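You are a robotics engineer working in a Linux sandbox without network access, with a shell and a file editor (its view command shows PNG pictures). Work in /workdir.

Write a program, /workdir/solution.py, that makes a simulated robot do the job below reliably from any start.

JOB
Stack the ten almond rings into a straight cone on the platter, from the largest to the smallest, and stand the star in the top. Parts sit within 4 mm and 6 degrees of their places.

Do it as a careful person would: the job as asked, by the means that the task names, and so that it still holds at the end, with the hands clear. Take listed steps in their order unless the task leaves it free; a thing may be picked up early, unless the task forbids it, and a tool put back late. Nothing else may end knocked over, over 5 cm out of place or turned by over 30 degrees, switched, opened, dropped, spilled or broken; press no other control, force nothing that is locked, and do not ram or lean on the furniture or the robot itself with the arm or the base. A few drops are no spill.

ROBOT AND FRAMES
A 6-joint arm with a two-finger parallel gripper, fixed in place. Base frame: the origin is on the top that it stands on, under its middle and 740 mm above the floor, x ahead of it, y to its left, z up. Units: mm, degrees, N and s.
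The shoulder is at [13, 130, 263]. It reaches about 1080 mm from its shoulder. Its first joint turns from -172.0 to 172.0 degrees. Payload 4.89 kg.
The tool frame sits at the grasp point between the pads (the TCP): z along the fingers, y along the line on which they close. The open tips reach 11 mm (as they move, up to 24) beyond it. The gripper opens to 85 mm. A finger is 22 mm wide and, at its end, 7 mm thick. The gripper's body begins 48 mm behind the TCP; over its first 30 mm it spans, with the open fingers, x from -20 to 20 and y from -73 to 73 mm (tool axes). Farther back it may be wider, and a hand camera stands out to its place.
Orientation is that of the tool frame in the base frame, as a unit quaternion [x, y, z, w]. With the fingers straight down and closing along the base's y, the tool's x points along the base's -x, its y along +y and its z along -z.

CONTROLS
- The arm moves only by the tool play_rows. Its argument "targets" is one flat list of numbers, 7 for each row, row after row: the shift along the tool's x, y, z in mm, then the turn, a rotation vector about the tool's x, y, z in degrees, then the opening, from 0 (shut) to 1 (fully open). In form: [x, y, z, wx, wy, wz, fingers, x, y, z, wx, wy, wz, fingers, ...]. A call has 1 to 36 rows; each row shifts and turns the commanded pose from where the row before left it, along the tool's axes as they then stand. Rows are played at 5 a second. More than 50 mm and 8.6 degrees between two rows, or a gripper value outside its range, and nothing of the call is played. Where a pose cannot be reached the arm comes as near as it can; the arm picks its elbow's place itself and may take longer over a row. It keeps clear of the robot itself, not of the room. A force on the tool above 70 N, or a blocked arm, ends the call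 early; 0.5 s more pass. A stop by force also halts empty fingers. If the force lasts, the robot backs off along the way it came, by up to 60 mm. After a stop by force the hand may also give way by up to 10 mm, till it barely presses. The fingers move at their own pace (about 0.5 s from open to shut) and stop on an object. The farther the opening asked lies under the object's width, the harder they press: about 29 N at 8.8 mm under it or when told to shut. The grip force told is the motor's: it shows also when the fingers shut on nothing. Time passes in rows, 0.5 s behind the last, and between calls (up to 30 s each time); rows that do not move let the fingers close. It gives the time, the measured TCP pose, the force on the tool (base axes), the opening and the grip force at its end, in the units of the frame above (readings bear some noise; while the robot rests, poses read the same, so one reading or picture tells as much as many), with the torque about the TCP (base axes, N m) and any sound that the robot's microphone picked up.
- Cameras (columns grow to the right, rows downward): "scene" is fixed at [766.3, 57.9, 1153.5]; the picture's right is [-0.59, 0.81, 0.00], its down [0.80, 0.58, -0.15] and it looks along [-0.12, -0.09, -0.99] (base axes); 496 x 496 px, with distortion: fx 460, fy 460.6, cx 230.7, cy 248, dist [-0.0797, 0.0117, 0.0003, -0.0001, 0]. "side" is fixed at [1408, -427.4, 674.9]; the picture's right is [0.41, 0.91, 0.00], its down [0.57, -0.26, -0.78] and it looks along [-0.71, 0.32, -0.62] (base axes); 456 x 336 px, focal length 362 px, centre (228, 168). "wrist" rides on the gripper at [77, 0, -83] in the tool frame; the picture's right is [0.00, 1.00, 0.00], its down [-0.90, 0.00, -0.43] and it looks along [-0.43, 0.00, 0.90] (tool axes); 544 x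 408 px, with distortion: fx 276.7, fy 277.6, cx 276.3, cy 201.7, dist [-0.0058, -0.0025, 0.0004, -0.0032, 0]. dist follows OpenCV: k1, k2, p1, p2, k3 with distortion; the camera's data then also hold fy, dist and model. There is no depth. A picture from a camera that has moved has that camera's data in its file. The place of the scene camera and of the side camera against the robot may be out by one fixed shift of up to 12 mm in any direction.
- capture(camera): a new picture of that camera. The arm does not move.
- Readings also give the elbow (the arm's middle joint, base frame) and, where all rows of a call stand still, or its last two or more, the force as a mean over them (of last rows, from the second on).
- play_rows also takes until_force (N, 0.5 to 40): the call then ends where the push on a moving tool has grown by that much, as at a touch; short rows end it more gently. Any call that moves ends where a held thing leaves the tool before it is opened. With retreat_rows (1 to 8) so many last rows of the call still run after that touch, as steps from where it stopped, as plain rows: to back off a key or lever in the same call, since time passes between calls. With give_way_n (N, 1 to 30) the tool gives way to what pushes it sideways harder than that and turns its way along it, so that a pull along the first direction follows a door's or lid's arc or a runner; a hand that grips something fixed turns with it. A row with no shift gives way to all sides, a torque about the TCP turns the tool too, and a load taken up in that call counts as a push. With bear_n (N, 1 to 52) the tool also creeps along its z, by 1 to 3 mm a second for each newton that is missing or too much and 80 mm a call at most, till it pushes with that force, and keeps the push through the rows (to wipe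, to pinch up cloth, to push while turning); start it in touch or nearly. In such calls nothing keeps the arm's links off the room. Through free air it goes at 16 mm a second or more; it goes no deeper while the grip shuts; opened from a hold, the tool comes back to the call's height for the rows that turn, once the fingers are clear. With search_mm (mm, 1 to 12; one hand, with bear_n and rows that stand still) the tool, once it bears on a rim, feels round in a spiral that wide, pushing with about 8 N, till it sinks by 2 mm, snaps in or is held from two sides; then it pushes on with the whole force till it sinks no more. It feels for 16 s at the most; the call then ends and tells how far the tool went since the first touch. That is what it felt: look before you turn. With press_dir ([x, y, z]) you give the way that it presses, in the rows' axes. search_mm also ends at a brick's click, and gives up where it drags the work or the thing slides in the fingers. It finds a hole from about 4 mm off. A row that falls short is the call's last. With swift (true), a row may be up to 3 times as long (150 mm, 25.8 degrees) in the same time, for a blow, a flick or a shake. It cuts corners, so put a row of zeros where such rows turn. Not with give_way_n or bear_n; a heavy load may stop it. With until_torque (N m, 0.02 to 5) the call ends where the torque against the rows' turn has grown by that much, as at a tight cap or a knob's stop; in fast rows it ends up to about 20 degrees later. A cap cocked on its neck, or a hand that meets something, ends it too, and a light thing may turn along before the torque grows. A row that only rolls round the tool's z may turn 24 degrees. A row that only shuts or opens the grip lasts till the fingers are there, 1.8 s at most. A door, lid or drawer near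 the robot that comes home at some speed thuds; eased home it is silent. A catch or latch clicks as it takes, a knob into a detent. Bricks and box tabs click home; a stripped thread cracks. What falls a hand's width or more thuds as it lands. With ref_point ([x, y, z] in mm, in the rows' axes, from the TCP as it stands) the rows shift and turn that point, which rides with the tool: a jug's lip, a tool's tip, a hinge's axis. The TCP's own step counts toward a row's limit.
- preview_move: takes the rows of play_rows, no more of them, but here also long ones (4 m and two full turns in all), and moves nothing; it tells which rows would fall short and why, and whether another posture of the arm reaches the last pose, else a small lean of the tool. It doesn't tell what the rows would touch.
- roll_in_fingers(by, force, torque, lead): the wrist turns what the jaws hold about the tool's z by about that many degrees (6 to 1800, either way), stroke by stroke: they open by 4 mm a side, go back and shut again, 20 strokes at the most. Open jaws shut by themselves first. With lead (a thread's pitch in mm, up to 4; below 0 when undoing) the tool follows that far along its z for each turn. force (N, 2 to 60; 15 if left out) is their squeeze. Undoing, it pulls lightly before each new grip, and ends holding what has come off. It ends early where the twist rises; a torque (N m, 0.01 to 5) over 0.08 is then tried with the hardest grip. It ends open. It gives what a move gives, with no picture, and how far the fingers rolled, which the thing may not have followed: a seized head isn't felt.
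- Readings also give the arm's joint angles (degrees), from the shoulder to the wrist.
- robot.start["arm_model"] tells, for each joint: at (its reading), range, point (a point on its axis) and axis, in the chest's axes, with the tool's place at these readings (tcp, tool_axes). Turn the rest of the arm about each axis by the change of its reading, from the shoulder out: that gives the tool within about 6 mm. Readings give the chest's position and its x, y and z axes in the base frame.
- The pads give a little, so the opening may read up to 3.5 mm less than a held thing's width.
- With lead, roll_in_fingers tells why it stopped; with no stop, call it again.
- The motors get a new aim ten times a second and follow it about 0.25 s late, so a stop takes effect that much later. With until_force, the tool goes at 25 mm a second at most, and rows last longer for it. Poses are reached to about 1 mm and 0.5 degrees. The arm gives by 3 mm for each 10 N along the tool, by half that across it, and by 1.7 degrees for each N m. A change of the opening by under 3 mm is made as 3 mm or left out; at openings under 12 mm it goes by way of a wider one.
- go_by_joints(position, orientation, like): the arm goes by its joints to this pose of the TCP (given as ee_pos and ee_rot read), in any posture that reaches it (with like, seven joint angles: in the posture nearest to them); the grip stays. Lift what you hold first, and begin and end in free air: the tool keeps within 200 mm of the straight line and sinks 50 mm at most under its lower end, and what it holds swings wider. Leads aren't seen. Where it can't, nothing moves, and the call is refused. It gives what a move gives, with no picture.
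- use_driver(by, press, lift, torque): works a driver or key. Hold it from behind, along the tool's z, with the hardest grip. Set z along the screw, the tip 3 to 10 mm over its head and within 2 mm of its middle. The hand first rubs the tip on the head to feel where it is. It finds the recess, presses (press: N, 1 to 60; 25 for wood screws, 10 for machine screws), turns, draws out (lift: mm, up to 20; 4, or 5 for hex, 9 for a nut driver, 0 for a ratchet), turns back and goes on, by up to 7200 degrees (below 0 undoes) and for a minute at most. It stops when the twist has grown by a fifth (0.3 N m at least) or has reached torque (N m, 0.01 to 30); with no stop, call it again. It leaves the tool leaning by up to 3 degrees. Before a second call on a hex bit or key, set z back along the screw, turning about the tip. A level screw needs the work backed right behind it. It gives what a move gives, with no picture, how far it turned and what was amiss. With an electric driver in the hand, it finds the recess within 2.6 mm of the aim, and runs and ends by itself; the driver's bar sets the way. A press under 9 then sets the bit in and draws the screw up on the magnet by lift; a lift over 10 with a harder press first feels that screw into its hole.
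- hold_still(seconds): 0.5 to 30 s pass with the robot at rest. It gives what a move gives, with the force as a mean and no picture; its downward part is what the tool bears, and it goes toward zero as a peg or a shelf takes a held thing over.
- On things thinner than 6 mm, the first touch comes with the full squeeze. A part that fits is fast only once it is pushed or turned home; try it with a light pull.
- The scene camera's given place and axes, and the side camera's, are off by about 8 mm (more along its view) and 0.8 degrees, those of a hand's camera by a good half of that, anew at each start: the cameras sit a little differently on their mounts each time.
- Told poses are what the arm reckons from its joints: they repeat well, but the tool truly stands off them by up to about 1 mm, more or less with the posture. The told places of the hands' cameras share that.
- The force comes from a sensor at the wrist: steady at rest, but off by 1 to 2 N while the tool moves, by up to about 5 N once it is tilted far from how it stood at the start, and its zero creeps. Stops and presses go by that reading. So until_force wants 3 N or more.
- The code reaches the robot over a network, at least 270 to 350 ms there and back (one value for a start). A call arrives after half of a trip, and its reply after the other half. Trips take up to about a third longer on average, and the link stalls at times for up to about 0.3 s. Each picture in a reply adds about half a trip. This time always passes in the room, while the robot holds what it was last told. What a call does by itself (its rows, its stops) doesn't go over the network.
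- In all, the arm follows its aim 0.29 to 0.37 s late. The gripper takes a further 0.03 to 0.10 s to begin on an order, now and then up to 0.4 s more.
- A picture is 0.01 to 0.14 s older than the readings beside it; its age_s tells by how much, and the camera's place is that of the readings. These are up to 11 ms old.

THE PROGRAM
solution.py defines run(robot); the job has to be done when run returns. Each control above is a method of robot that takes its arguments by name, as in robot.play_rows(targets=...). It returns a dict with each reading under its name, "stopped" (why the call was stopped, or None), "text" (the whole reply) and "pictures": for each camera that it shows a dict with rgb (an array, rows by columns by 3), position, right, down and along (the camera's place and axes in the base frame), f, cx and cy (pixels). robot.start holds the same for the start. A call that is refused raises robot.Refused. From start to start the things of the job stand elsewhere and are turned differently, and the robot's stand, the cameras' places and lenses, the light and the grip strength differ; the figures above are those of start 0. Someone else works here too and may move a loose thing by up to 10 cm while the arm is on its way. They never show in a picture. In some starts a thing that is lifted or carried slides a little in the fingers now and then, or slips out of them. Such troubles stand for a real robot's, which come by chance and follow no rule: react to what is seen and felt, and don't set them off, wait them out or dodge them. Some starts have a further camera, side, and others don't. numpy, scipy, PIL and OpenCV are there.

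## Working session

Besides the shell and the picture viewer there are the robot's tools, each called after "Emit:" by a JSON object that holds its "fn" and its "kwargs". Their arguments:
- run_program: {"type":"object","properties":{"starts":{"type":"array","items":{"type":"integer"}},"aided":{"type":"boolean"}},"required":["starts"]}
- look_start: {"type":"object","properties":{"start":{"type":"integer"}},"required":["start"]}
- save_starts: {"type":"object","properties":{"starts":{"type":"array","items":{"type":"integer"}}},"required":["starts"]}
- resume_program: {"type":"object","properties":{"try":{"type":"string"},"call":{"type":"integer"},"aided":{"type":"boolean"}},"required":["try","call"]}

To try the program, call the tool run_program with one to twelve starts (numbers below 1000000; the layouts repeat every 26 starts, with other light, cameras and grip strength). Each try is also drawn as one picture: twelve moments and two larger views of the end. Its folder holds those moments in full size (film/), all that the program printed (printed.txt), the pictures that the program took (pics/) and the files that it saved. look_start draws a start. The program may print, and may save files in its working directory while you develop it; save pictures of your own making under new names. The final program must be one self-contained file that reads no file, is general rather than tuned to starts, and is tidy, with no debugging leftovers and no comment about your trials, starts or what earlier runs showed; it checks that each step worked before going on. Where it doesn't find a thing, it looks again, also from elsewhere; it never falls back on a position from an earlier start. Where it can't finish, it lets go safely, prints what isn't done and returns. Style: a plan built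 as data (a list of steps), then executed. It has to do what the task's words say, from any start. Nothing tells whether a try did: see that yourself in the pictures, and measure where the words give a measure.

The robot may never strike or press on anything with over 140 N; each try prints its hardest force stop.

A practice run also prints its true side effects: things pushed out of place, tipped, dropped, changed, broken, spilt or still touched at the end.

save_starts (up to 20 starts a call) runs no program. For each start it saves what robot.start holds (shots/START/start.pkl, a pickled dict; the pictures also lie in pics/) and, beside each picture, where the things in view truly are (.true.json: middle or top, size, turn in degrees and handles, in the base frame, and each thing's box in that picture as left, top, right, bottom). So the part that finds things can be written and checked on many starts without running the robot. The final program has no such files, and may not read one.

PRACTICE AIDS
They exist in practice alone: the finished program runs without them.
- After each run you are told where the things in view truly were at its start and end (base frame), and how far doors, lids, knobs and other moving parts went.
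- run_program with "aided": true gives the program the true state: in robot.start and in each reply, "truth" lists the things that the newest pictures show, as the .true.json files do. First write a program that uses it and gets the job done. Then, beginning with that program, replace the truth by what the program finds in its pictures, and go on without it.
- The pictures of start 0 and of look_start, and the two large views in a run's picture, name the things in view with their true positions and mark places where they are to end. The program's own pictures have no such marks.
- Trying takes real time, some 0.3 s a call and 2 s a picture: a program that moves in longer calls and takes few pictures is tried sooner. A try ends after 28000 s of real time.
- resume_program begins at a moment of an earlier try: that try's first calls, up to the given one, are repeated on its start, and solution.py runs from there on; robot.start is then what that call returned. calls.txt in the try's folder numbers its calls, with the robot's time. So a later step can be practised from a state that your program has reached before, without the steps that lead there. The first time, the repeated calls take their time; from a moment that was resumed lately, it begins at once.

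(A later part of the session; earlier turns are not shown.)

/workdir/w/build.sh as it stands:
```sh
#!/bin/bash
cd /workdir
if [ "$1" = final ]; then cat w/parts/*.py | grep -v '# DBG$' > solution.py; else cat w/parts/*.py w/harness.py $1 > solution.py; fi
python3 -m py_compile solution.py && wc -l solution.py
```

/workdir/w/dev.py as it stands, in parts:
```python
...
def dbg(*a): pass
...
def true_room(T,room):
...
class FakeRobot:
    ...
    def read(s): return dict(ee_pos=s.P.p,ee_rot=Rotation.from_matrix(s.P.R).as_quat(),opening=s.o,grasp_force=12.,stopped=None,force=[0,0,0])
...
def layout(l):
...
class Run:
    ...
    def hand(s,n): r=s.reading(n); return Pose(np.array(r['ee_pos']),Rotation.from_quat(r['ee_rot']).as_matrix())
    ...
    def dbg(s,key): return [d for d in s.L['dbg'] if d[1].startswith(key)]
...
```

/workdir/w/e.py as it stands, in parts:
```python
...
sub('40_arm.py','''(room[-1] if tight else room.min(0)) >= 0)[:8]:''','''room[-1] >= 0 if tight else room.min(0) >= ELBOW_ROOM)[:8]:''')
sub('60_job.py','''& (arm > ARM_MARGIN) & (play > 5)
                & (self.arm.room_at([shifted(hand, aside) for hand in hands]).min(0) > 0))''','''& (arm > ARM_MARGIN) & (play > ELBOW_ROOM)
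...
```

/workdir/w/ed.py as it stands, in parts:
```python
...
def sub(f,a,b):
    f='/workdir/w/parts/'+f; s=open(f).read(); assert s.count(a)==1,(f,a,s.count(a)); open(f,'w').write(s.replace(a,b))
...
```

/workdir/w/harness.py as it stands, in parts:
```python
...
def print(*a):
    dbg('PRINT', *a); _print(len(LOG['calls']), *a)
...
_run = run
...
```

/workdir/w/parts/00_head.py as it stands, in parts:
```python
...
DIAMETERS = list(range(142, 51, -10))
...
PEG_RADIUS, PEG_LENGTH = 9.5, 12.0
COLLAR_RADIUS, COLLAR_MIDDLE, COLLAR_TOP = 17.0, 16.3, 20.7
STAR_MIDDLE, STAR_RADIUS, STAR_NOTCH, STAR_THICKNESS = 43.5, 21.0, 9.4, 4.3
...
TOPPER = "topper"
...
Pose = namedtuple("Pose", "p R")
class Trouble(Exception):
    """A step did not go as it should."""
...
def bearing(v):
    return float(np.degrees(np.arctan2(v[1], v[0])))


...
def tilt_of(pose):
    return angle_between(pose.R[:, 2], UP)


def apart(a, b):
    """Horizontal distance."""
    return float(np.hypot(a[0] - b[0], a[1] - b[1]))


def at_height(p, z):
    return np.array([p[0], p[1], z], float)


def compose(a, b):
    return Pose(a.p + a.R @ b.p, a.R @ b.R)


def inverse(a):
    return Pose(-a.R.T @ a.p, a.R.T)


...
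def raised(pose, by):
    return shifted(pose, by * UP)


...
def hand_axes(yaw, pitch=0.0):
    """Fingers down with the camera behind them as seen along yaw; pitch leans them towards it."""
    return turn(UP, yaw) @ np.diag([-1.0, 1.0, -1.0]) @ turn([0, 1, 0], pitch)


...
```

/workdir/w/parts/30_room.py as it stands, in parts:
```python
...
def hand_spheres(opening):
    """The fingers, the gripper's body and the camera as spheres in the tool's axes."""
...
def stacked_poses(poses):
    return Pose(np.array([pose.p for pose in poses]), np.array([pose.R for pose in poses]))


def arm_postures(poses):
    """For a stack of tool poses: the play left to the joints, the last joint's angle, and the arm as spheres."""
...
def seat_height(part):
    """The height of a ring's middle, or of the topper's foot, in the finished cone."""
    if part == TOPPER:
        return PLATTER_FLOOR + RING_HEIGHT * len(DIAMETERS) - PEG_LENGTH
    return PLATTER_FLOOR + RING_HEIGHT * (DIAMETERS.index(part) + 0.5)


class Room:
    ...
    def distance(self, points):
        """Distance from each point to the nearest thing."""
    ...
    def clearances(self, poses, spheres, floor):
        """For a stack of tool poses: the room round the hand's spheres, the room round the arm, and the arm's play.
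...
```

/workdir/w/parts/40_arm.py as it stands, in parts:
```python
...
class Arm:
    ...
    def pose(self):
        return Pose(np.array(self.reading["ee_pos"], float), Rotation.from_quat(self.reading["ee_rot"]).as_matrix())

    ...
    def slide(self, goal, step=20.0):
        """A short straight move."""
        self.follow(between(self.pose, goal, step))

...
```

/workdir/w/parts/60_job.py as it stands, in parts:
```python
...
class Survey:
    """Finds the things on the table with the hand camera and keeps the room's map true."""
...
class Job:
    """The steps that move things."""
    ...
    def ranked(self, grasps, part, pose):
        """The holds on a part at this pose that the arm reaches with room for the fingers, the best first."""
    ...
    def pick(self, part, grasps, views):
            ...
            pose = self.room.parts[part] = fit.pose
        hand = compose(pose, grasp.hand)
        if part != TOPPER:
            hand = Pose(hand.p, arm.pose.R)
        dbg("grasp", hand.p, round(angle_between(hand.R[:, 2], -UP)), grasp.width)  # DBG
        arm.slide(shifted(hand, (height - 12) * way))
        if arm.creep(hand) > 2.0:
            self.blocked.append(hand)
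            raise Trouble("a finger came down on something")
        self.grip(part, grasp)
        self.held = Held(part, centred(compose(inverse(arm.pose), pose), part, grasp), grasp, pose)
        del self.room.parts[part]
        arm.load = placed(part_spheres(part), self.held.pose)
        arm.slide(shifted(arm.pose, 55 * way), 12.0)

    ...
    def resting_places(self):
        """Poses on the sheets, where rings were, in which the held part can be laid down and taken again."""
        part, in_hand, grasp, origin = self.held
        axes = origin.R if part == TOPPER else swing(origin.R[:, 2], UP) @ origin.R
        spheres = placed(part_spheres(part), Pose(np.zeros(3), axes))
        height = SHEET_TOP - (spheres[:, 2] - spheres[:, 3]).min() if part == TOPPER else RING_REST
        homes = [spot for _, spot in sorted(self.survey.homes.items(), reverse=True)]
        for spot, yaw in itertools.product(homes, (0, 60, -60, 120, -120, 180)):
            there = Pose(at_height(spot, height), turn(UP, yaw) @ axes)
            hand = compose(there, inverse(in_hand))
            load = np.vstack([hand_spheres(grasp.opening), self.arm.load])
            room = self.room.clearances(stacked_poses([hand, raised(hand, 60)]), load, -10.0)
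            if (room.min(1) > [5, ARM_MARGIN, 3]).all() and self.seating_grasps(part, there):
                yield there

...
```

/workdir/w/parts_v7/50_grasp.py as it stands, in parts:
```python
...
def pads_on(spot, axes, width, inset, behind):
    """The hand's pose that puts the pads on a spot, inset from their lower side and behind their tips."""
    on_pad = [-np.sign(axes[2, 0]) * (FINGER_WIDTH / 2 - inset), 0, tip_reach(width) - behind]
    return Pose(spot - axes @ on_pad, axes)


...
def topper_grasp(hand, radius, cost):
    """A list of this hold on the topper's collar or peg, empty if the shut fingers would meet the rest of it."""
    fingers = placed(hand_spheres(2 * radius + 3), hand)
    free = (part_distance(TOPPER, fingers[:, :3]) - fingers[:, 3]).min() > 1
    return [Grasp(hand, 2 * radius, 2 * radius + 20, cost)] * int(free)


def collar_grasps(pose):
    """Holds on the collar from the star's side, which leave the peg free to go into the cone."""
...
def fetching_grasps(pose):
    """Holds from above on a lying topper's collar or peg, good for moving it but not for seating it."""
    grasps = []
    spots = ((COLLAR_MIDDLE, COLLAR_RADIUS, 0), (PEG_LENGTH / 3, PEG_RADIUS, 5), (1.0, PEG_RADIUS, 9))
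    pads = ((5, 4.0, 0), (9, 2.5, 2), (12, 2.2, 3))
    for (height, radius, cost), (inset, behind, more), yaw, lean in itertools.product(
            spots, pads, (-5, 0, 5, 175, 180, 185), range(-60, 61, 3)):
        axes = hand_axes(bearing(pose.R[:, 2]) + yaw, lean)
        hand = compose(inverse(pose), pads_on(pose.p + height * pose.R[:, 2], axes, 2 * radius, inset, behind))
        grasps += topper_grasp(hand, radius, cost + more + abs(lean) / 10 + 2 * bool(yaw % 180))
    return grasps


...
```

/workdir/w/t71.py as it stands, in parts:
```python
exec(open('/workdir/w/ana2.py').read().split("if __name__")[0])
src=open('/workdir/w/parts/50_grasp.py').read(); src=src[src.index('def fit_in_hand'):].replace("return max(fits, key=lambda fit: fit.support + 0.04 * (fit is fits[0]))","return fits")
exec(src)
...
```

View /workdir/w/o.png

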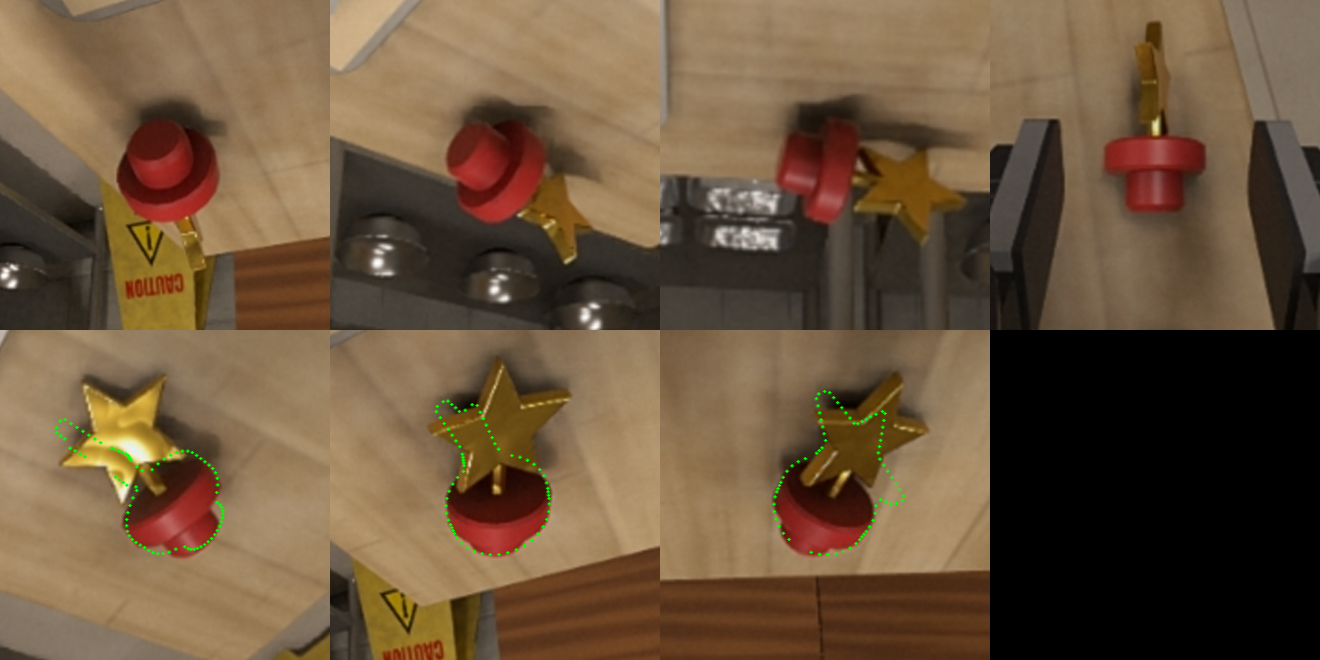

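```bash
cd /workdir/w && cat > t74.py <<'E'
exec(open('/workdir/w/dev.py').read())
r=Run('/workdir/runs/032_start324')
T=layout(12); job=Job(FakeRobot()); true_room(T,job.room)
for D in DIAMETERS: job.room.parts[D]=Pose(at_height(job.room.platter.p,seat_height(D)),np.eye(3))
for P in (Pose(*r.dbg('hover')[-1][2][2]),Pose(*r.dbg('star')[-1][2][1])):
    job.room.parts[TOPPER]=P; print('pose',P.p,tilt_of(P),bearing(P.R[:,2]),P.R[:,1])
    rows=[]
    spots = ((COLLAR_MIDDLE, COLLAR_RADIUS), (14,COLLAR_RADIUS),(PEG_LENGTH / 3, PEG_RADIUS), (1.0, PEG_RADIUS))
    for (h,rad),(inset,behind),yaw in itertools.product(spots,((5,4),(9,2.5),(12,2.2)),(0,180)):
        s=''
        for lean in range(-75,76,3):
            axes=hand_axes(bearing(P.R[:,2])+yaw,lean); H=pads_on(P.p+h*P.R[:,2],axes,2*rad,inset,behind)
            ok=topper_grasp(compose(inverse(P),H),rad,0)
            c=np.min([job.room.clearances(stacked_poses([raised(H,l)]),hand_spheres(2*rad+20),0.) for l in (0,8,20,72)],0)[:,0]
            s+='.' if c[2]<=0 else 'x' if not ok else 'h' if c[0]<=1 else 'a' if c[1]<=1 else 'O'
        print('%4.1f %2d %3d'%(h,inset,yaw),s)
    G=job.ranked(collar_grasps(P)+fetching_grasps(P),TOPPER,P); print(len(G),[(round(g.cost,1),g.width) for g in G[:5]])
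E
python3 t74.py
```

```text
pose [1077.59  171.94   15.53] 84.31306547437556 34.541994685304765 [-0.54  0.82 -0.2 ]
16.3  5   0 ...hhhhhhaaa.......................................
16.3  5 180 .......................................aaaaaaaaa...
16.3  9   0 ..hhhhhhhaaaa......................................
16.3  9 180 ......................................aaaaaaaaaaa..
16.3 12   0 ..hhhhhhhaaaa......................................
16.3 12 180 ......................................aaaaaaaaaaa..
14.0  5   0 ..hhhhhhhaaa.......................................
14.0  5 180 .......................................aaaaaaaaaa..
14.0  9   0 ..hhhhhhhaaaa......................................
14.0  9 180 ......................................aaaaaaaaaaa..
14.0 12   0 ..hhhhhhhaaaa......................................
14.0 12 180 ......................................aaaaaaaaaaa..
 4.0  5   0 .xxxxxxxxxxxxx.....................................
 4.0  5 180 .....................................xxxxxxxxxxxxx.
 4.0  9   0 .xxxxxxxxxxxxx.....................................
 4.0  9 180 .....................................xxxxxxxxxxxxx.
 4.0 12   0 .hhhxxxxxxxxxxx....................................
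 4.0 12 180 ....................................xxxxxxxxxxxaaa.
 1.0  5   0 .hxxxxxxxxxxxx.....................................
 1.0  5 180 .....................................xxxxxxxxxxxxa.
 1.0  9   0 hhhhhhhxxxxxxxx....................................
 1.0  9 180 ....................................xxxxxxxxOOaaaaa
 1.0 12   0 hhhhhhhhhhOOOaa....................................
 1.0 12 180 ....................................aaOOOOOOOOaaaaa
27 [(16.5, 19.0), (17.1, 19.0), (17.4, 19.0), (16.7, 19.0), (16.8, 19.0)]
pose [1091.39  229.13   21.77] 107.72031044300097 -157.71305633281793 [ 0.36 -0.1  -0.93]
16.3  5   0 .....................................aaaaaaaa......
16.3  5 180 hhhhhhhhhaaaaa.....................................
16.3  9   0 ....................................aaaaaaaaa......
16.3  9 180 xxxhhhhhhaaaaaa....................................
16.3 12   0 ....................................aaaaaaaaa......
16.3 12 180 xxxxxhhhhaaaaaa....................................
14.0  5   0 .....................................aaaaaaaa......
14.0  5 180 hhhhhhhhhaaaaa.....................................
14.0  9   0 .....................................aaaaaaaa......
14.0  9 180 xxhhhhhhhaaaaa.....................................
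14.0 12   0 ....................................aaaaaaaaa......
14.0 12 180 xxxxhhhhhaaaaaa....................................
 4.0  5   0 ......................................xxxxxxx......
 4.0  5 180 xxxxxxxxxxxxx......................................
 4.0  9   0 ......................................xxxxxxx......
 4.0  9 180 xxxxxxxxxxxxx......................................
 4.0 12   0 .....................................xxxxxxxx......
 4.0 12 180 xxxxxxxxxxxxxx.....................................
 1.0  5   0 .......................................xxxxxx......
 1.0  5 180 .xxxxxxxxxxx.......................................
 1.0  9   0 ......................................xxxxxxx......
 1.0  9 180 .xxxxxxxxxxxx......................................
 1.0 12   0 ......................................xxxxxxx......
 1.0 12 180 .xxxxxxxxxxxx......................................
0 []
```

```bash
cd /workdir/w && cat > t75.py <<'E'
exec(open('/workdir/w/dev.py').read())
r=Run('/workdir/runs/032_start324')
T=layout(12); job=Job(FakeRobot()); true_room(T,job.room)
print('true card',job.room.card.p,bearing(job.room.card.R[:,0])); print([d[1] for d in r.dbg('flat ')])
for P in (Pose(*r.dbg('hover')[-1][2][2]),Pose(*r.dbg('star')[-1][2][1])):
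  job.room.parts={}
  for h,rad,inset,behind in ((16.3,17,9,2.5),(4.5,9.5,15,2.2),(1,9.5,12,2.2)):
    for lean in (39,45,51,57,63,69):
        axes=hand_axes(bearing(P.R[:,2])+180*(tilt_of(P)<90),lean); H=pads_on(P.p+h*P.R[:,2],axes,2*rad,inset,behind)
        play,_,up,lo=arm_postures(stacked_poses([H])); B=np.concatenate([up[0,:22],lo[0]]); d=job.room.distance(B[:,:3])-B[:,3]; z=B[:,2]-B[:,3]
        print(h,lean,'play %.0f'%play[0],'obst %.1f #%d'%(d.min(),d.argmin()),B[d.argmin()].round(),'table %.1f #%d'%(z.min(),z.argmin()))
E
python3 t75.py
```

```text
true card [500. 267.   0.] 40.99999999999999
['flat <[501.6 268.3 0.37] t0.0 s0.94 v0.56>', 'flat <[495.8 96.4 0.37] t0.0 s0.97 v0.66>']
16.3 39 play 0 obst -10.6 #12 [310. 125. 261.  50.] table 114.3 #48
16.3 45 play 9 obst -3.8 #12 [311. 122. 270.  50.] table 87.3 #48
16.3 51 play 14 obst -1.4 #12 [313. 118. 268.  50.] table 58.4 #48
16.3 57 play 15 obst -1.9 #12 [314. 115. 260.  50.] table 28.0 #48
16.3 63 play 11 obst -5.2 #12 [315. 113. 245.  50.] table -3.4 #48
16.3 69 play 1 obst -12.8 #13 [333. 109. 216.  50.] table -35.4 #48
4.5 39 play 15 obst 1.5 #12 [310. 122. 285.  50.] table 110.8 #48
4.5 45 play 24 obst 5.1 #11 [292. 120. 284.  50.] table 83.2 #48
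4.5 51 play 28 obst 6.2 #11 [294. 117. 280.  50.] table 53.8 #48
4.5 57 play 28 obst 5.7 #11 [296. 114. 271.  50.] table 22.9 #48
4.5 63 play 22 obst 2.4 #12 [317. 109. 257.  50.] table -9.0 #48
4.5 69 play 12 obst -3.6 #12 [316. 107. 236.  50.] table -41.5 #48
1 39 play 16 obst 2.5 #12 [310. 122. 287.  50.] table 112.4 #48
1 45 play 25 obst 5.9 #11 [292. 120. 286.  50.] table 85.0 #48
1 51 play 30 obst 7.1 #11 [294. 117. 282.  50.] table 55.8 #48
1 57 play 30 obst 6.7 #11 [296. 114. 274.  50.] table 25.1 #48
1 63 play 25 obst 4.1 #12 [317. 109. 260.  50.] table -6.7 #48
1 69 play 15 obst -1.7 #12 [317. 107. 240.  50.] table -39.0 #48
16.3 39 play 15 obst -18.2 #12 [298. 146. 284.  50.] table 106.7 #48
16.3 45 play 13 obst -15.1 #12 [298. 143. 287.  50.] table 79.4 #48
16.3 51 play 8 obst -15.6 #12 [300. 142. 284.  50.] table 50.9 #48
16.3 57 play 1 obst -17.7 #12 [301. 140. 276.  50.] table 21.3 #48
16.3 63 play -6 obst -20.4 #12 [303. 138. 264.  50.] table -8.9 #48
16.3 69 play -14 obst -26.4 #13 [323. 137. 246.  50.] table -39.4 #48
4.5 39 play 9 obst -22.3 #12 [298. 146. 276.  50.] table 107.5 #48
4.5 45 play 12 obst -19.1 #12 [299. 144. 281.  50.] table 79.7 #48
4.5 51 play 7 obst -19.1 #12 [300. 142. 278.  50.] table 50.6 #48
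4.5 57 play 1 obst -20.5 #12 [301. 141. 269.  50.] table 20.5 #48
4.5 63 play -6 obst -24.0 #13 [322. 139. 256.  50.] table -10.1 #48
4.5 69 play -15 obst -32.0 #13 [322. 138. 236.  50.] table -41.0 #48
1 39 play 4 obst -25.7 #13 [318. 147. 269.  50.] table 110.4 #48
1 45 play 12 obst -21.6 #12 [299. 145. 276.  50.] table 82.8 #48
1 51 play 7 obst -20.8 #12 [300. 143. 274.  50.] table 53.9 #48
1 57 play 1 obst -21.8 #12 [301. 141. 266.  50.] table 24.1 #48
1 63 play -7 obst -25.9 #13 [322. 140. 253.  50.] table -6.4 #48
1 69 play -15 obst -33.7 #13 [321. 138. 233.  50.] table -37.1 #48
```

```bash
cd /workdir && f() { awk -v a=$2 -v b=$3 '$1>=a && $1<=b' runs/$1/dbg.txt | grep -v " plat " | cut -c1-150 | sed 's/ t0.0//g; s/ v1.00//g'; echo; }; f 032_start330 186 226; f 032_start334 72 112
```

```text
188 cone <[499.2 -26.8 0.47] s0.69> <[500.9 -27.8 15.9] s0.68> <[499.8 -26.8 28.0] s0.85> <[498.9 -27.6 40.8] s0
190 flatring <[848.1 -127.3 10.8] t0.5 s0.91>
190 meas 72 [848.1 -127.3 10.8] t0.5
193 hover <[847.9 -127.2 11.5] t1.0 s0.89> <[847.9 -127.2 11.5] t1.0 s0.90>
193 grasp [847.9 -127.4 22.8] 0 72
195 low [-0.21 0.45 -0.27] [-0.80 -1.2 1.1] None
196 grip 4.5 68.5 0.1
198 grip 8.1 64.4 0.1
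200 grip 10.8 61.2 0.6
201 PRINT stack the 72 mm ring: the fingers found nothing
204 flatring <[781.8 -193.6 9.7] t0.6 s0.88>
212 askew <[781.9 -193.2 9.8] t0.4 s0.84 v0.92> <[781.9 -193.2 10.8] t0.1 s0.86>
212 meas 72 [781.9 -193.2 10.8] t0.1
218 cone <[499.0 -26.7 0.40] s0.69> <[500.5 -27.8 15.8] s0.72> <[499.3 -26.9 27.8] s0.86> <[498.6 -27.5 40.9] s0
220 check <[499.9 -26.8 92.5] s1.00> 0.1
222 flatring <[781.8 -193.2 11.1] t0.4 s0.90>
222 meas 72 [781.8 -193.2 11.1] t0.4
225 hover <[781.4 -193.1 10.7] t0.4 s0.89> <[781.4 -193.1 10.7] t0.4 s0.90>
225 grasp [781.4 -193.2 22.0] 1 72

75 check <[466.6 -48.8 27.5] s1.00> 1.4
77 flatring <[421.3 179.8 10.7] t0.6 s0.94>
77 meas 122 [421.3 179.8 10.7] t0.6
80 hover <[421.4 179.8 10.3] t0.6 s0.88 v0.78> <[421.4 179.8 10.3] t0.6 s0.92 v0.89>
80 grasp [467.7 153.3 30.6] 1 15.0
82 low [0.63 -0.47 9.6] [0.40 -0.30 0.40] row's line, as far along as the tool got
84 low [0.73 -0.47 9.4] [0.00 0.10 -0.10] row's line, as far along as the tool got
84 PRINT stack the 122 mm ring: a finger came down on something
87 flatring <[388.8 149.4 11.0] t0.3 s0.91 v0.84>
95 askew <[388.6 149.2 10.2] t0.1 s0.86 v0.90> <[388.7 149.4 10.9] t0.1 s0.88 v0.97>
95 meas 122 [388.7 149.4 10.9] t0.1
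101 cone <[467.6 -47.9 0.20] s0.66> <[468.0 -49.6 15.4] s0.68> <[466.6 -49.4 27.6] s0.91>
103 check <[466.7 -48.8 27.5] s1.00> 1.4
105 flatring <[388.6 149.5 10.4] t0.7 s0.94>
105 meas 122 [388.6 149.5 10.4] t0.7
108 hover <[388.6 149.6 10.7] t0.4 s0.89 v0.79> <[388.6 149.6 10.7] t0.4 s0.92 v0.89>
108 grasp [434.9 123.0 30.8] 1 15.0
110 low [0.78 1.5 0.70] [0.40 0.20 -0.30] None
111 grip 2.3 14.8 4.1
```

```bash
cd /workdir/w && python3 - <<'E'
exec(open('ed.py').read())
sub('50_grasp.py',"""    spots = ((COLLAR_MIDDLE, COLLAR_RADIUS, 0), (PEG_LENGTH / 3, PEG_RADIUS, 5), (1.0, PEG_RADIUS, 9))
    pads = ((5, 4.0, 0), (9, 2.5, 2), (12, 2.2, 3))
""","""    spots = ((COLLAR_MIDDLE, COLLAR_RADIUS, 0), (4.0, PEG_RADIUS, 5), (2.5, PEG_RADIUS, 14), (1.0, PEG_RADIUS, 25))
    pads = ((5, 4.0, 0), (9, 2.5, 2), (12, 2.2, 3), (14.5, 2.2, 4))
""")
sub('60_job.py',"""        homes = [spot for _, spot in sorted(self.survey.homes.items(), reverse=True)]
""","""        topper = self.room.parts.get(TOPPER)
        homes = [spot for _, spot in sorted(self.survey.homes.items(), reverse=True)
                 if not topper or apart(spot, topper.p) > part / 2 + 2 * STAR_RADIUS]
""")
sub('60_job.py',"""stacked_poses([hand, raised(hand, 60)]), load, -10.0)""","""stacked_poses([raised(hand, z) for z in (0, 20, 40, 60)]), load, -10.0)""")
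sub('60_job.py',"""            raise Trouble("a finger came down on something")
""","""            raise Trouble("a finger came down on something")
        if apart(arm.pose.p, hand.p) > 1.2:
            arm.slide(Pose(at_height(hand.p, arm.pose.p[2]), hand.R))
            dbg("trim", arm.pose.p - hand.p)  # DBG
""")
E
python3 t74.py | grep -v "^ *[0-9.]* *[0-9]* *[0-9]* [.a-zO]*$"; cat sab2.py; cat sab.py; python3 ksim.py 12 1 2 6; awk 'length>120 {print FILENAME":"FNR": "length}' parts/*.py
```

```text
pose [1077.59  171.94   15.53] 84.31306547437556 34.541994685304765 [-0.54  0.82 -0.2 ]
105 [(14.1, 19.0), (14.4, 19.0), (13.8, 19.0), (14.7, 19.0), (17.0, 19.0)]
pose [1091.39  229.13   21.77] 107.72031044300097 -157.71305633281793 [ 0.36 -0.1  -0.93]
0 []

def dev_run(robot):
    rng = np.random.default_rng(int(np.asarray(robot.start['pictures']['scene']['rgb'], np.int64).sum()) % 100000)
    todo = {int(rng.choice(DIAMETERS[:4])): 5.0, int(rng.choice(DIAMETERS[4:])): 5.0, TOPPER: float(rng.uniform(3, 9))}
    print('SABOTAGE', str(todo))
    place, check = Job.place, Survey.check_ring
    def my_place(job, allowance):
        by = todo.pop(job.held.part, 0); job.survey.blind = by > 0 and job.held.part != TOPPER
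        place(job, allowance + by * heading(rng.uniform(0, 360)))
    def my_check(sv, d):
        miss = check(sv, d)
        if getattr(sv, 'blind', False): sv.blind = False; return 0 * miss
        return miss
    Job.place, Survey.check_ring = my_place, my_check
    _run(robot)

def dev_run(robot):
    rng = np.random.default_rng(int(np.asarray(robot.start['pictures']['scene']['rgb'], np.int64).sum()) % 100000)
    parts = DIAMETERS[1:] + [TOPPER] * 3
    todo = {parts[k]: str(rng.choice(['route', 'shoulder', 'shoulder'])) for k in rng.choice(len(parts), 4, replace=False)}
    print('SABOTAGE', str(todo))
    place, follow = Job.place, Arm.follow
    def my_place(job, allowance):
        job.arm.sab = todo.pop(job.held.part, None); job.arm.nth = 0
        try: place(job, allowance)
        finally: job.arm.sab = None
    def my_follow(arm, poses):
        kind = getattr(arm, 'sab', None)
        if kind:
            arm.nth += 1
            if arm.nth == {'route': 1, 'shoulder': 2}[kind]:
                share = rng.uniform(0.15 if kind == 'route' else 0.5, 1.0); k = share * len(poses); i = int(k); a = ([arm.pose] + poses)[i]; b = poses[min(i, len(poses) - 1)]
                follow(arm, poses[:i] + [Pose(a.p + (b.p - a.p) * (k - i), a.R)])
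                width = arm.asked; arm.open_to(width + 14); arm.play([arm.pose] * 2); arm.open_to(width); arm.sab = None
                raise Trouble('SABOTAGE %s %.2f' % (kind, share))
        follow(arm, poses)
    Job.place, Arm.follow = my_place, my_follow
    _run(robot)
12 c150>-20 c30>+20 fetch [ 336. -230.   20.] toppera/40 rows 1136 9s
1 fetch [615. 184.  11.] 52a/5 toppera/60 rows 1097 7s
2 c-50>-19 c150>-20 c30>+39 52a/5 toppera/60 rows 1032 6s
6 c-50>-40 c80>+20 c150>-20 c90>-20 132/10 52a/20 toppera/60 rows 1056 6s
```

```bash
cd /workdir/w && python3 - <<'E'
exec(open('ed.py').read())
sub('60_job.py',"apart(spot, topper.p) > part / 2 + 2 * STAR_RADIUS]","apart(spot, topper.p) > DIAMETERS[0] / 2 + STAR_RADIUS]")
E
cat > sab3.py <<'E'

def dev_run(robot):
    rng = np.random.default_rng(int(np.asarray(robot.start['pictures']['scene']['rgb'], np.int64).sum()) % 100000)
    ring = [int(rng.choice(DIAMETERS[1:8]))]
    print('SABOTAGE', str(ring))
    astray = Survey.rings_astray
    def my_astray(sv):
        if TOPPER in sv.stacked and ring: return [ring.pop()]
        return astray(sv)
    Survey.rings_astray = my_astray
    _run(robot)
E
./build.sh
```

```text
1694 solution.py
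```

Emit:
{"fn": "run_program", "kwargs": {"starts": [324,350,376,402,336,337,355]}}

```text
start 324: the program ran to its end; ended at 754 s after 371 calls; force stops 0; side effects: none; picture: runs/033_start324/film.png
truly, at the start (base frame, mm): red rimmed platter middle [599.0, -3.0, 7.0], turned 45.0 degrees; almond ring middle [336.0, -230.0, 10.0], turned 45.0 degrees; almond ring middle [845.0, 266.0, 10.0], turned 78.0 degrees; almond ring middle [834.0, 45.0, 10.0], turned 115.0 degrees; almond ring middle [440.0, -112.0, 10.0], turned 156.0 degrees; almond ring middle [723.0, 167.0, 10.0], turned -171.0 degrees; almond ring middle [548.0, -193.0, 10.0], turned -47.0 degrees; almond ring middle [925.0, 146.0, 10.0], turned -97.0 degrees; almond ring middle [412.0, -431.0, 10.0], turned 53.0 degrees; almond ring middle [336.0, -230.0, 10.0], turned -19.0 degrees; almond ring middle [845.0, 266.0, 10.0], turned 14.0 degrees; star topper middle [1105.0, 190.0, 19.0], turned 155.0 degrees; lined cookie sheet middle [438.0, -233.0, 7.0], turned 45.0 degrees
truly, at the end (base frame, mm): red rimmed platter middle [599.0, -3.0, 7.0], turned 45.0 degrees; almond ring middle [599.0, -3.0, 14.0], turned 59.0 degrees; almond ring middle [599.0, -3.0, 27.0], turned 62.0 degrees; almond ring middle [598.0, -3.0, 40.0], turned 144.0 degrees; almond ring middle [599.0, -4.0, 53.0], turned -175.0 degrees; almond ring middle [598.0, -4.0, 66.0], turned 172.0 degrees; almond ring middle [599.0, -3.0, 79.0], turned -152.0 degrees; almond ring middle [600.0, -3.0, 92.0], turned -62.0 degrees; almond ring middle [599.0, -3.0, 105.0], turned 97.0 degrees; almond ring middle [598.0, -4.0, 118.0], turned 25.0 degrees; almond ring middle [600.0, -4.0, 131.0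], turned 119.0 degrees; star topper middle [600.0, -3.0, 159.0], turned 134.0 degrees; leaflet middle [500.0, 267.0, 133.0], turned 41.0 degrees; lined cookie sheet middle [438.0, -233.0, 7.0], turned 45.0 degrees
76 stack the 122 mm ring: it has been moved
191 stack the 82 mm ring: stopped in row 6: the held thing left the tool; the commanded pose is now the measured one
371 The cone is stacked and the star stands in its top.

start 350: the program ran to its end; ended at 619 s after 317 calls; force stops 0; side effects: none; picture: runs/033_start350/film.png
truly, at the start (base frame, mm): red rimmed platter middle [599.0, -3.0, 7.0], turned 45.0 degrees; almond ring middle [336.0, -230.0, 10.0], turned 45.0 degrees; almond ring middle [845.0, 266.0, 10.0], turned 78.0 degrees; almond ring middle [834.0, 45.0, 10.0], turned 115.0 degrees; almond ring middle [440.0, -112.0, 10.0], turned 156.0 degrees; almond ring middle [723.0, 167.0, 10.0], turned -171.0 degrees; almond ring middle [548.0, -193.0, 10.0], turned -47.0 degrees; almond ring middle [925.0, 146.0, 10.0], turned -97.0 degrees; almond ring middle [412.0, -431.0, 10.0], turned 53.0 degrees; almond ring middle [336.0, -230.0, 10.0], turned -19.0 degrees; almond ring middle [845.0, 266.0, 10.0], turned 14.0 degrees; star topper middle [1105.0, 190.0, 19.0], turned 155.0 degrees; leaflet middle [500.0, 267.0, 133.0], turned 41.0 degrees; sweet bun middle [95.0, 459.0, 286.0]; sweet bun middle [174.0, 558.0, 284.0]; cherry cookie middle [149.0, 503.0, 119.0], turned 57.0 degrees
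truly, at the end (base frame, mm): red rimmed platter middle [599.0, -3.0, 7.0], turned 45.0 degrees; almond ring middle [598.0, -3.0, 14.0], turned 59.0 degrees; almond ring middle [599.0, -2.0, 27.0], turned 63.0 degrees; almond ring middle [599.0, -3.0, 40.0], turned 116.0 degrees; almond ring middle [599.0, -5.0, 53.0], turned 141.0 degrees; almond ring middle [599.0, -4.0, 66.0], turned 174.0 degrees; almond ring middle [601.0, -4.0, 79.0], turned -151.0 degrees; almond ring middle [600.0, -3.0, 92.0], turned -111.0 degrees; almond ring middle [599.0, -3.0, 105.0], turned 98.0 degrees; almond ring middle [599.0, -3.0, 118.0], turned 26.0 degrees; almond ring middle [599.0, -3.0, 131.0], turned 119.0 degrees; star topper middle [598.0, -3.0, 159.0], turned 134.0 degrees; leaflet middle [500.0, 267.0, 133.0], turned 41.0 degrees; lined cookie sheet middle [438.0, -233.0, 7.0], turned 45.0 degrees
317 The cone is stacked and the star stands in its top.

start 376: the program ran to its end; ended at 718 s after 370 calls; force stops 0; side effects: none; picture: runs/033_start376/film.png
truly, at the start (base frame, mm): red rimmed platter middle [599.0, -3.0, 7.0], turned 45.0 degrees; almond ring middle [336.0, -230.0, 10.0], turned 45.0 degrees; almond ring middle [845.0, 266.0, 10.0], turned 78.0 degrees; almond ring middle [834.0, 45.0, 10.0], turned 115.0 degrees; almond ring middle [440.0, -112.0, 10.0], turned 156.0 degrees; almond ring middle [723.0, 167.0, 10.0], turned -171.0 degrees; almond ring middle [548.0, -193.0, 10.0], turned -47.0 degrees; almond ring middle [925.0, 146.0, 10.0], turned -97.0 degrees; almond ring middle [412.0, -431.0, 10.0], turned 53.0 degrees; almond ring middle [336.0, -230.0, 10.0], turned -19.0 degrees; almond ring middle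 [845.0, 266.0, 10.0], turned 14.0 degrees; star topper middle [1105.0, 190.0, 19.0], turned 155.0 degrees; lined cookie sheet middle [438.0, -233.0, 7.0], turned 45.0 degrees
truly, at the end (base frame, mm): red rimmed platter middle [599.0, -3.0, 7.0], turned 45.0 degrees; almond ring middle [598.0, -4.0, 14.0], turned 57.0 degrees; almond ring middle [599.0, -3.0, 27.0], turned 63.0 degrees; almond ring middle [597.0, -3.0, 40.0], turned 159.0 degrees; almond ring middle [598.0, -4.0, 53.0], turned -174.0 degrees; almond ring middle [599.0, -4.0, 66.0], turned 175.0 degrees; almond ring middle [599.0, -4.0, 79.0], turned -167.0 degrees; almond ring middle [598.0, -4.0, 92.0], turned -111.0 degrees; almond ring middle [599.0, -4.0, 105.0], turned 98.0 degrees; almond ring middle [599.0, -3.0, 118.0], turned 26.0 degrees; almond ring middle [599.0, -4.0, 131.0], turned 119.0 degrees; star topper middle [600.0, -3.0, 159.0], turned 136.0 degrees; leaflet middle [500.0, 267.0, 133.0], turned 41.0 degrees; lined cookie sheet middle [438.0, -233.0, 7.0], turned 45.0 degrees
78 stack the 122 mm ring: a finger came down on something
175 stack the 92 mm ring: stopped in row 5: the held thing left the tool; the commanded pose is now the measured one
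370 The cone is stacked and the star stands in its top.

start 402: the program ran to its end; ended at 632 s after 318 calls; force stops 0; side effects: none; picture: runs/033_start402/film.png
truly, at the start (base frame, mm): red rimmed platter middle [599.0, -3.0, 7.0], turned 45.0 degrees; almond ring middle [336.0, -230.0, 10.0], turned 45.0 degrees; almond ring middle [845.0, 266.0, 10.0], turned 78.0 degrees; almond ring middle [834.0, 45.0, 10.0], turned 115.0 degrees; almond ring middle [440.0, -112.0, 10.0], turned 156.0 degrees; almond ring middle [723.0, 167.0, 10.0], turned -171.0 degrees; almond ring middle [548.0, -193.0, 10.0], turned -47.0 degrees; almond ring middle [925.0, 146.0, 10.0], turned -97.0 degrees; almond ring middle [412.0, -431.0, 10.0], turned 53.0 degrees; almond ring middle [336.0, -230.0, 10.0], turned -19.0 degrees; almond ring middle [845.0, 266.0, 10.0], turned 14.0 degrees; star topper middle [1105.0, 190.0, 19.0], turned 155.0 degrees; lined cookie sheet middle [438.0, -233.0, 7.0], turned 45.0 degrees
truly, at the end (base frame, mm): red rimmed platter middle [599.0, -3.0, 7.0], turned 45.0 degrees; almond ring middle [600.0, -3.0, 14.0], turned 59.0 degrees; almond ring middle [599.0, -3.0, 27.0], turned 62.0 degrees; almond ring middle [599.0, -4.0, 40.0], turned 115.0 degrees; almond ring middle [601.0, -4.0, 53.0], turned 140.0 degrees; almond ring middle [598.0, -3.0, 66.0], turned 175.0 degrees; almond ring middle [599.0, -3.0, 79.0], turned -151.0 degrees; almond ring middle [600.0, -3.0, 92.0], turned -113.0 degrees; almond ring middle [600.0, -3.0, 105.0], turned 97.0 degrees; almond ring middle [601.0, -3.0, 118.0], turned 26.0 degrees; almond ring middle [600.0, -3.0, 131.0], turned -16.0 degrees; star topper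 middle [598.0, -3.0, 159.0], turned 134.0 degrees; leaflet middle [500.0, 267.0, 133.0], turned 41.0 degrees; lined cookie sheet middle [438.0, -233.0, 7.0], turned 45.0 degrees
318 The cone is stacked and the star stands in its top.

start 336: the program ran to its end; ended at 558 s after 305 calls; force stops 0; side effects: none; picture: runs/033_start336/film.png
truly, at the start (base frame, mm): red rimmed platter middle [679.0, -1.0, 7.0], turned 132.0 degrees; almond ring middle [866.0, -301.0, 10.0], turned 135.0 degrees; almond ring middle [361.0, 202.0, 10.0], turned 164.0 degrees; almond ring middle [580.0, 177.0, 10.0], turned -159.0 degrees; almond ring middle [748.0, -197.0, 10.0], turned -114.0 degrees; almond ring middle [451.0, 74.0, 10.0], turned -85.0 degrees; almond ring middle [887.0, -83.0, 10.0], turned -155.0 degrees; almond ring middle [485.0, 274.0, 10.0], turned -11.0 degrees; almond ring middle [986.0, -180.0, 10.0], turned 34.0 degrees; almond ring middle [866.0, -301.0, 10.0], turned 71.0 degrees; almond ring middle [361.0, 202.0, 10.0], turned 100.0 degrees; star topper middle [560.0, 352.0, 33.0], turned -130.0 degrees; leaflet middle [461.0, -229.0, 133.0], turned 136.0 degrees; sweet bun middle [178.0, -542.0, 286.0]; chocolate cookie middle [202.0, -547.0, 119.0], turned 129.0 degrees; cherry cookie middle [134.0, -488.0, 119.0], turned 147.0 degrees
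truly, at the end (base frame, mm): red rimmed platter middle [679.0, -1.0, 7.0], turned 132.0 degrees; almond ring middle [678.0, -1.0, 14.0], turned 150.0 degrees; almond ring middle [679.0, -2.0, 27.0], turned -167.0 degrees; almond ring middle [679.0, -1.0, 40.0], turned -174.0 degrees; almond ring middle [680.0, -1.0, 53.0], turned -100.0 degrees; almond ring middle [678.0, -1.0, 66.0], turned -130.0 degrees; almond ring middle [678.0, -2.0, 79.0], turned -156.0 degrees; almond ring middle [678.0, -2.0, 92.0], turned -43.0 degrees; almond ring middle [678.0, -3.0, 105.0], turned -44.0 degrees; almond ring middle [678.0, -2.0, 118.0], turned 43.0 degrees; almond ring middle [678.0, 0.0, 131.0], turned 116.0 degrees; star topper middle [678.0, 0.0, 159.0], turned -165.0 degrees; leaflet middle [461.0, -229.0, 133.0], turned 136.0 degrees; lined cookie sheet middle [464.0, 190.0, 7.0], turned 127.0 degrees
305 The cone is stacked and the star stands in its top.

start 337: the program ran to its end; ended at 567 s after 303 calls; force stops 0; side effects: none; picture: runs/033_start337/film.png
truly, at the start (base frame, mm): red rimmed platter middle [528.0, -65.0, 7.0], turned 134.0 degrees; almond ring middle [760.0, -336.0, 10.0], turned 135.0 degrees; almond ring middle [247.0, 140.0, 10.0], turned 176.0 degrees; almond ring middle [467.0, 160.0, 10.0], turned -147.0 degrees; almond ring middle [642.0, -232.0, 10.0], turned -114.0 degrees; almond ring middle [362.0, 33.0, 10.0], turned -73.0 degrees; almond ring middle [726.0, -124.0, 10.0], turned 51.0 degrees; almond ring middle [354.0, 236.0, 10.0], turned 1.0 degrees; almond ring middle [937.0, -173.0, 10.0], turned -58.0 degrees; almond ring middle [760.0, -336.0, 10.0], turned 71.0 degrees; almond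 ring middle [247.0, 140.0, 10.0], turned 112.0 degrees; star topper middle [347.0, 319.0, 37.0], turned 139.0 degrees; lined cookie sheet middle [351.0, 149.0, 7.0], turned 139.0 degrees
truly, at the end (base frame, mm): red rimmed platter middle [528.0, -65.0, 7.0], turned 134.0 degrees; almond ring middle [530.0, -66.0, 14.0], turned 151.0 degrees; almond ring middle [529.0, -66.0, 27.0], turned 71.0 degrees; almond ring middle [529.0, -66.0, 40.0], turned 168.0 degrees; almond ring middle [528.0, -67.0, 53.0], turned -100.0 degrees; almond ring middle [530.0, -66.0, 66.0], turned -88.0 degrees; almond ring middle [529.0, -68.0, 79.0], turned 38.0 degrees; almond ring middle [530.0, -66.0, 92.0], turned -29.0 degrees; almond ring middle [530.0, -66.0, 105.0], turned -43.0 degrees; almond ring middle [529.0, -66.0, 118.0], turned 85.0 degrees; almond ring middle [529.0, -66.0, 131.0], turned 142.0 degrees; star topper middle [529.0, -65.0, 159.0], turned 75.0 degrees; leaflet middle [350.0, -258.0, 133.0], turned 135.0 degrees; lined cookie sheet middle [351.0, 149.0, 7.0], turned 139.0 degrees
303 The cone is stacked and the star stands in its top.

start 355: the program ran to its end; ended at 639 s after 336 calls; force stops 0; side effects: none; picture: runs/033_start355/film.png
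truly, at the start (base frame, mm): red rimmed platter middle [647.0, -32.0, 7.0], turned 135.0 degrees; almond ring middle [872.0, -294.0, 10.0], turned 132.0 degrees; almond ring middle [379.0, 212.0, 10.0], turned 165.0 degrees; almond ring middle [599.0, 191.0, 10.0], turned -158.0 degrees; almond ring middle [785.0, -153.0, 10.0], turned 144.0 degrees; almond ring middle [472.0, 85.0, 10.0], turned -84.0 degrees; almond ring middle [936.0, -78.0, 10.0], turned 116.0 degrees; almond ring middle [502.0, 287.0, 10.0], turned -10.0 degrees; almond ring middle [1070.0, -208.0, 10.0], turned 152.0 degrees; almond ring middle [872.0, -294.0, 10.0], turned 68.0 degrees; almond ring middle [379.0, 212.0, 10.0], turned 101.0 degrees; star topper middle [514.0, 402.0, 37.0], turned -18.0 degrees; lined cookie sheet middle [483.0, 202.0, 7.0], turned 128.0 degrees
truly, at the end (base frame, mm): red rimmed platter middle [647.0, -32.0, 7.0], turned 135.0 degrees; almond ring middle [648.0, -32.0, 14.0], turned 146.0 degrees; almond ring middle [647.0, -31.0, 27.0], turned -165.0 degrees; almond ring middle [647.0, -31.0, 40.0], turned 172.0 degrees; almond ring middle [647.0, -32.0, 53.0], turned 143.0 degrees; almond ring middle [647.0, -31.0, 66.0], turned -101.0 degrees; almond ring middle [647.0, -31.0, 79.0], turned 115.0 degrees; almond ring middle [647.0, -32.0, 92.0], turned 34.0 degrees; almond ring middle [647.0, -32.0, 105.0], turned -178.0 degrees; almond ring middle [648.0, -31.0, 118.0], turned 84.0 degrees; almond ring middle [647.0, -31.0, 131.0], turned 131.0 degrees; star topper middle [647.0, -31.0, 159.0], turned -60.0 degrees; leaflet middle [416.0, -174.0, 133.0], turned 138.0 degrees; lined cookie sheet middle [483.0, 202.0, 7.0], turned 128.0 degrees
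126 stack the 102 mm ring: it has been moved
336 The cone is stacked and the star stands in its top.
```

```bash
cd /workdir && for s in 324 350 376 402; do awk '/ star </{f=1} f' runs/033_start$s/dbg.txt | sed -n 3,8p | cut -c1-110; echo; done; cat runs/033_*/dbg.txt | grep -B1 " trim " | grep -v "^--" | awk '{printf "%s | ", substr($0,1,32)} END {print ""}'; w/build.sh w/sab3.py
```

```text
317 hover <[1077.6 172.0 15.5] t84.3 s0.90 v1.00> <[1077.6 172.0 15.5] t84.3 s0.89 v1.00>
317 grasp [1065.1 163.4 26.9] 51 19.0
319 low [0.13 -1.5 -1.1] [-0.10 -1.5 -0.10] None
320 trim [-0.47 -0.03 -1.2]
321 grip 2.3 19.1 19.0
322 aside [336.5 -228.5 20.6] t84.3 [323.6 -237.3 30.8] t128.9

264 hover <[1077.7 172.4 16.7] t84.1 s0.89 v1.00> <[1077.7 172.4 16.7] t84.1 s0.93 v1.00>
264 grasp [1064.6 163.6 27.1] 54 19.0
266 low [-0.14 -0.81 0.44] [1.2 -2.0 1.1] None
267 grip 2.3 19.2 16.7
268 aside [335.7 -230.3 20.5] t84.1 [322.1 -239.4 31.5] t125.7
272 low [-0.13 -0.64 6.9] [0.90 -0.60 1.3] row's line, as far along as the tool got

319 hover <[1077.5 171.6 15.0] t84.5 s0.86 v1.00> <[1077.5 171.6 15.0] t84.5 s0.91 v1.00>
319 grasp [1064.9 163.1 26.4] 51 19.0
321 low [1.4 -1.3 0.09] [0.70 0.10 -1.4] None
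322 trim [-0.40 0.38 -0.01]
323 grip 2.3 19.1 19.1
324 aside [335.4 -229.3 20.9] t84.5 [322.7 -237.8 32.1] t128.8

268 hover <[1078.7 171.3 15.4] t83.7 s0.84 v1.00> <[1078.7 171.3 15.4] t83.7 s0.91 v1.00>
268 grasp [1066.2 162.6 26.9] 51 19.0
270 low [0.36 -0.54 0.34] [-1.6 -0.50 -0.30] None
271 grip 2.3 19.2 18.2
272 aside [336.8 -229.7 20.2] t83.7 [324.6 -238.3 32.3] t129.2
276 low [0.20 -0.45 6.7] [-1.9 -0.30 -0.80] row's line, as far along as the tool got

242 low [1.1 0.94 0.44] [1.3 -0. | 243 trim [0.56 -0.86 -0.66] | 319 low [0.13 -1.5 -1.1] [-0.10  | 320 trim [-0.47 -0.03 -1.2] | 341 low [-1.0 1.4 1.3] [0.70 1.2 | 342 trim [-0.40 0.08 1.2] | 59 low [2.0 0.25 -0.51] [-0.10 0 | 60 trim [0.02 -0.25 -0.51] | 59 low [1.5 0.00 -0.95] [-0.10 - | 60 trim [-0.17 0.00 -0.85] | 191 low [1.1 -0.61 0.97] [-0.50  | 192 trim [-0.62 -0.51 0.87] | 287 low [0.15 1.6 -1.2] [-0.80 - | 288 trim [0.05 -0.61 -1.0] | 321 low [1.4 -1.3 0.09] [0.70 0. | 322 trim [-0.40 0.38 -0.01] | 343 low [-0.40 1.6 1.4] [-1.4 -1 | 344 trim [0.00 -0.42 1.4] | 193 low [1.1 1.0 -0.34] [-0.10 0 | 194 trim [0.31 0.24 -0.24] | 291 low [-1.00 -2.2 1.1] [0.00 0 | 292 trim [0.20 -0.05 1.1] | 
1705 solution.py
```

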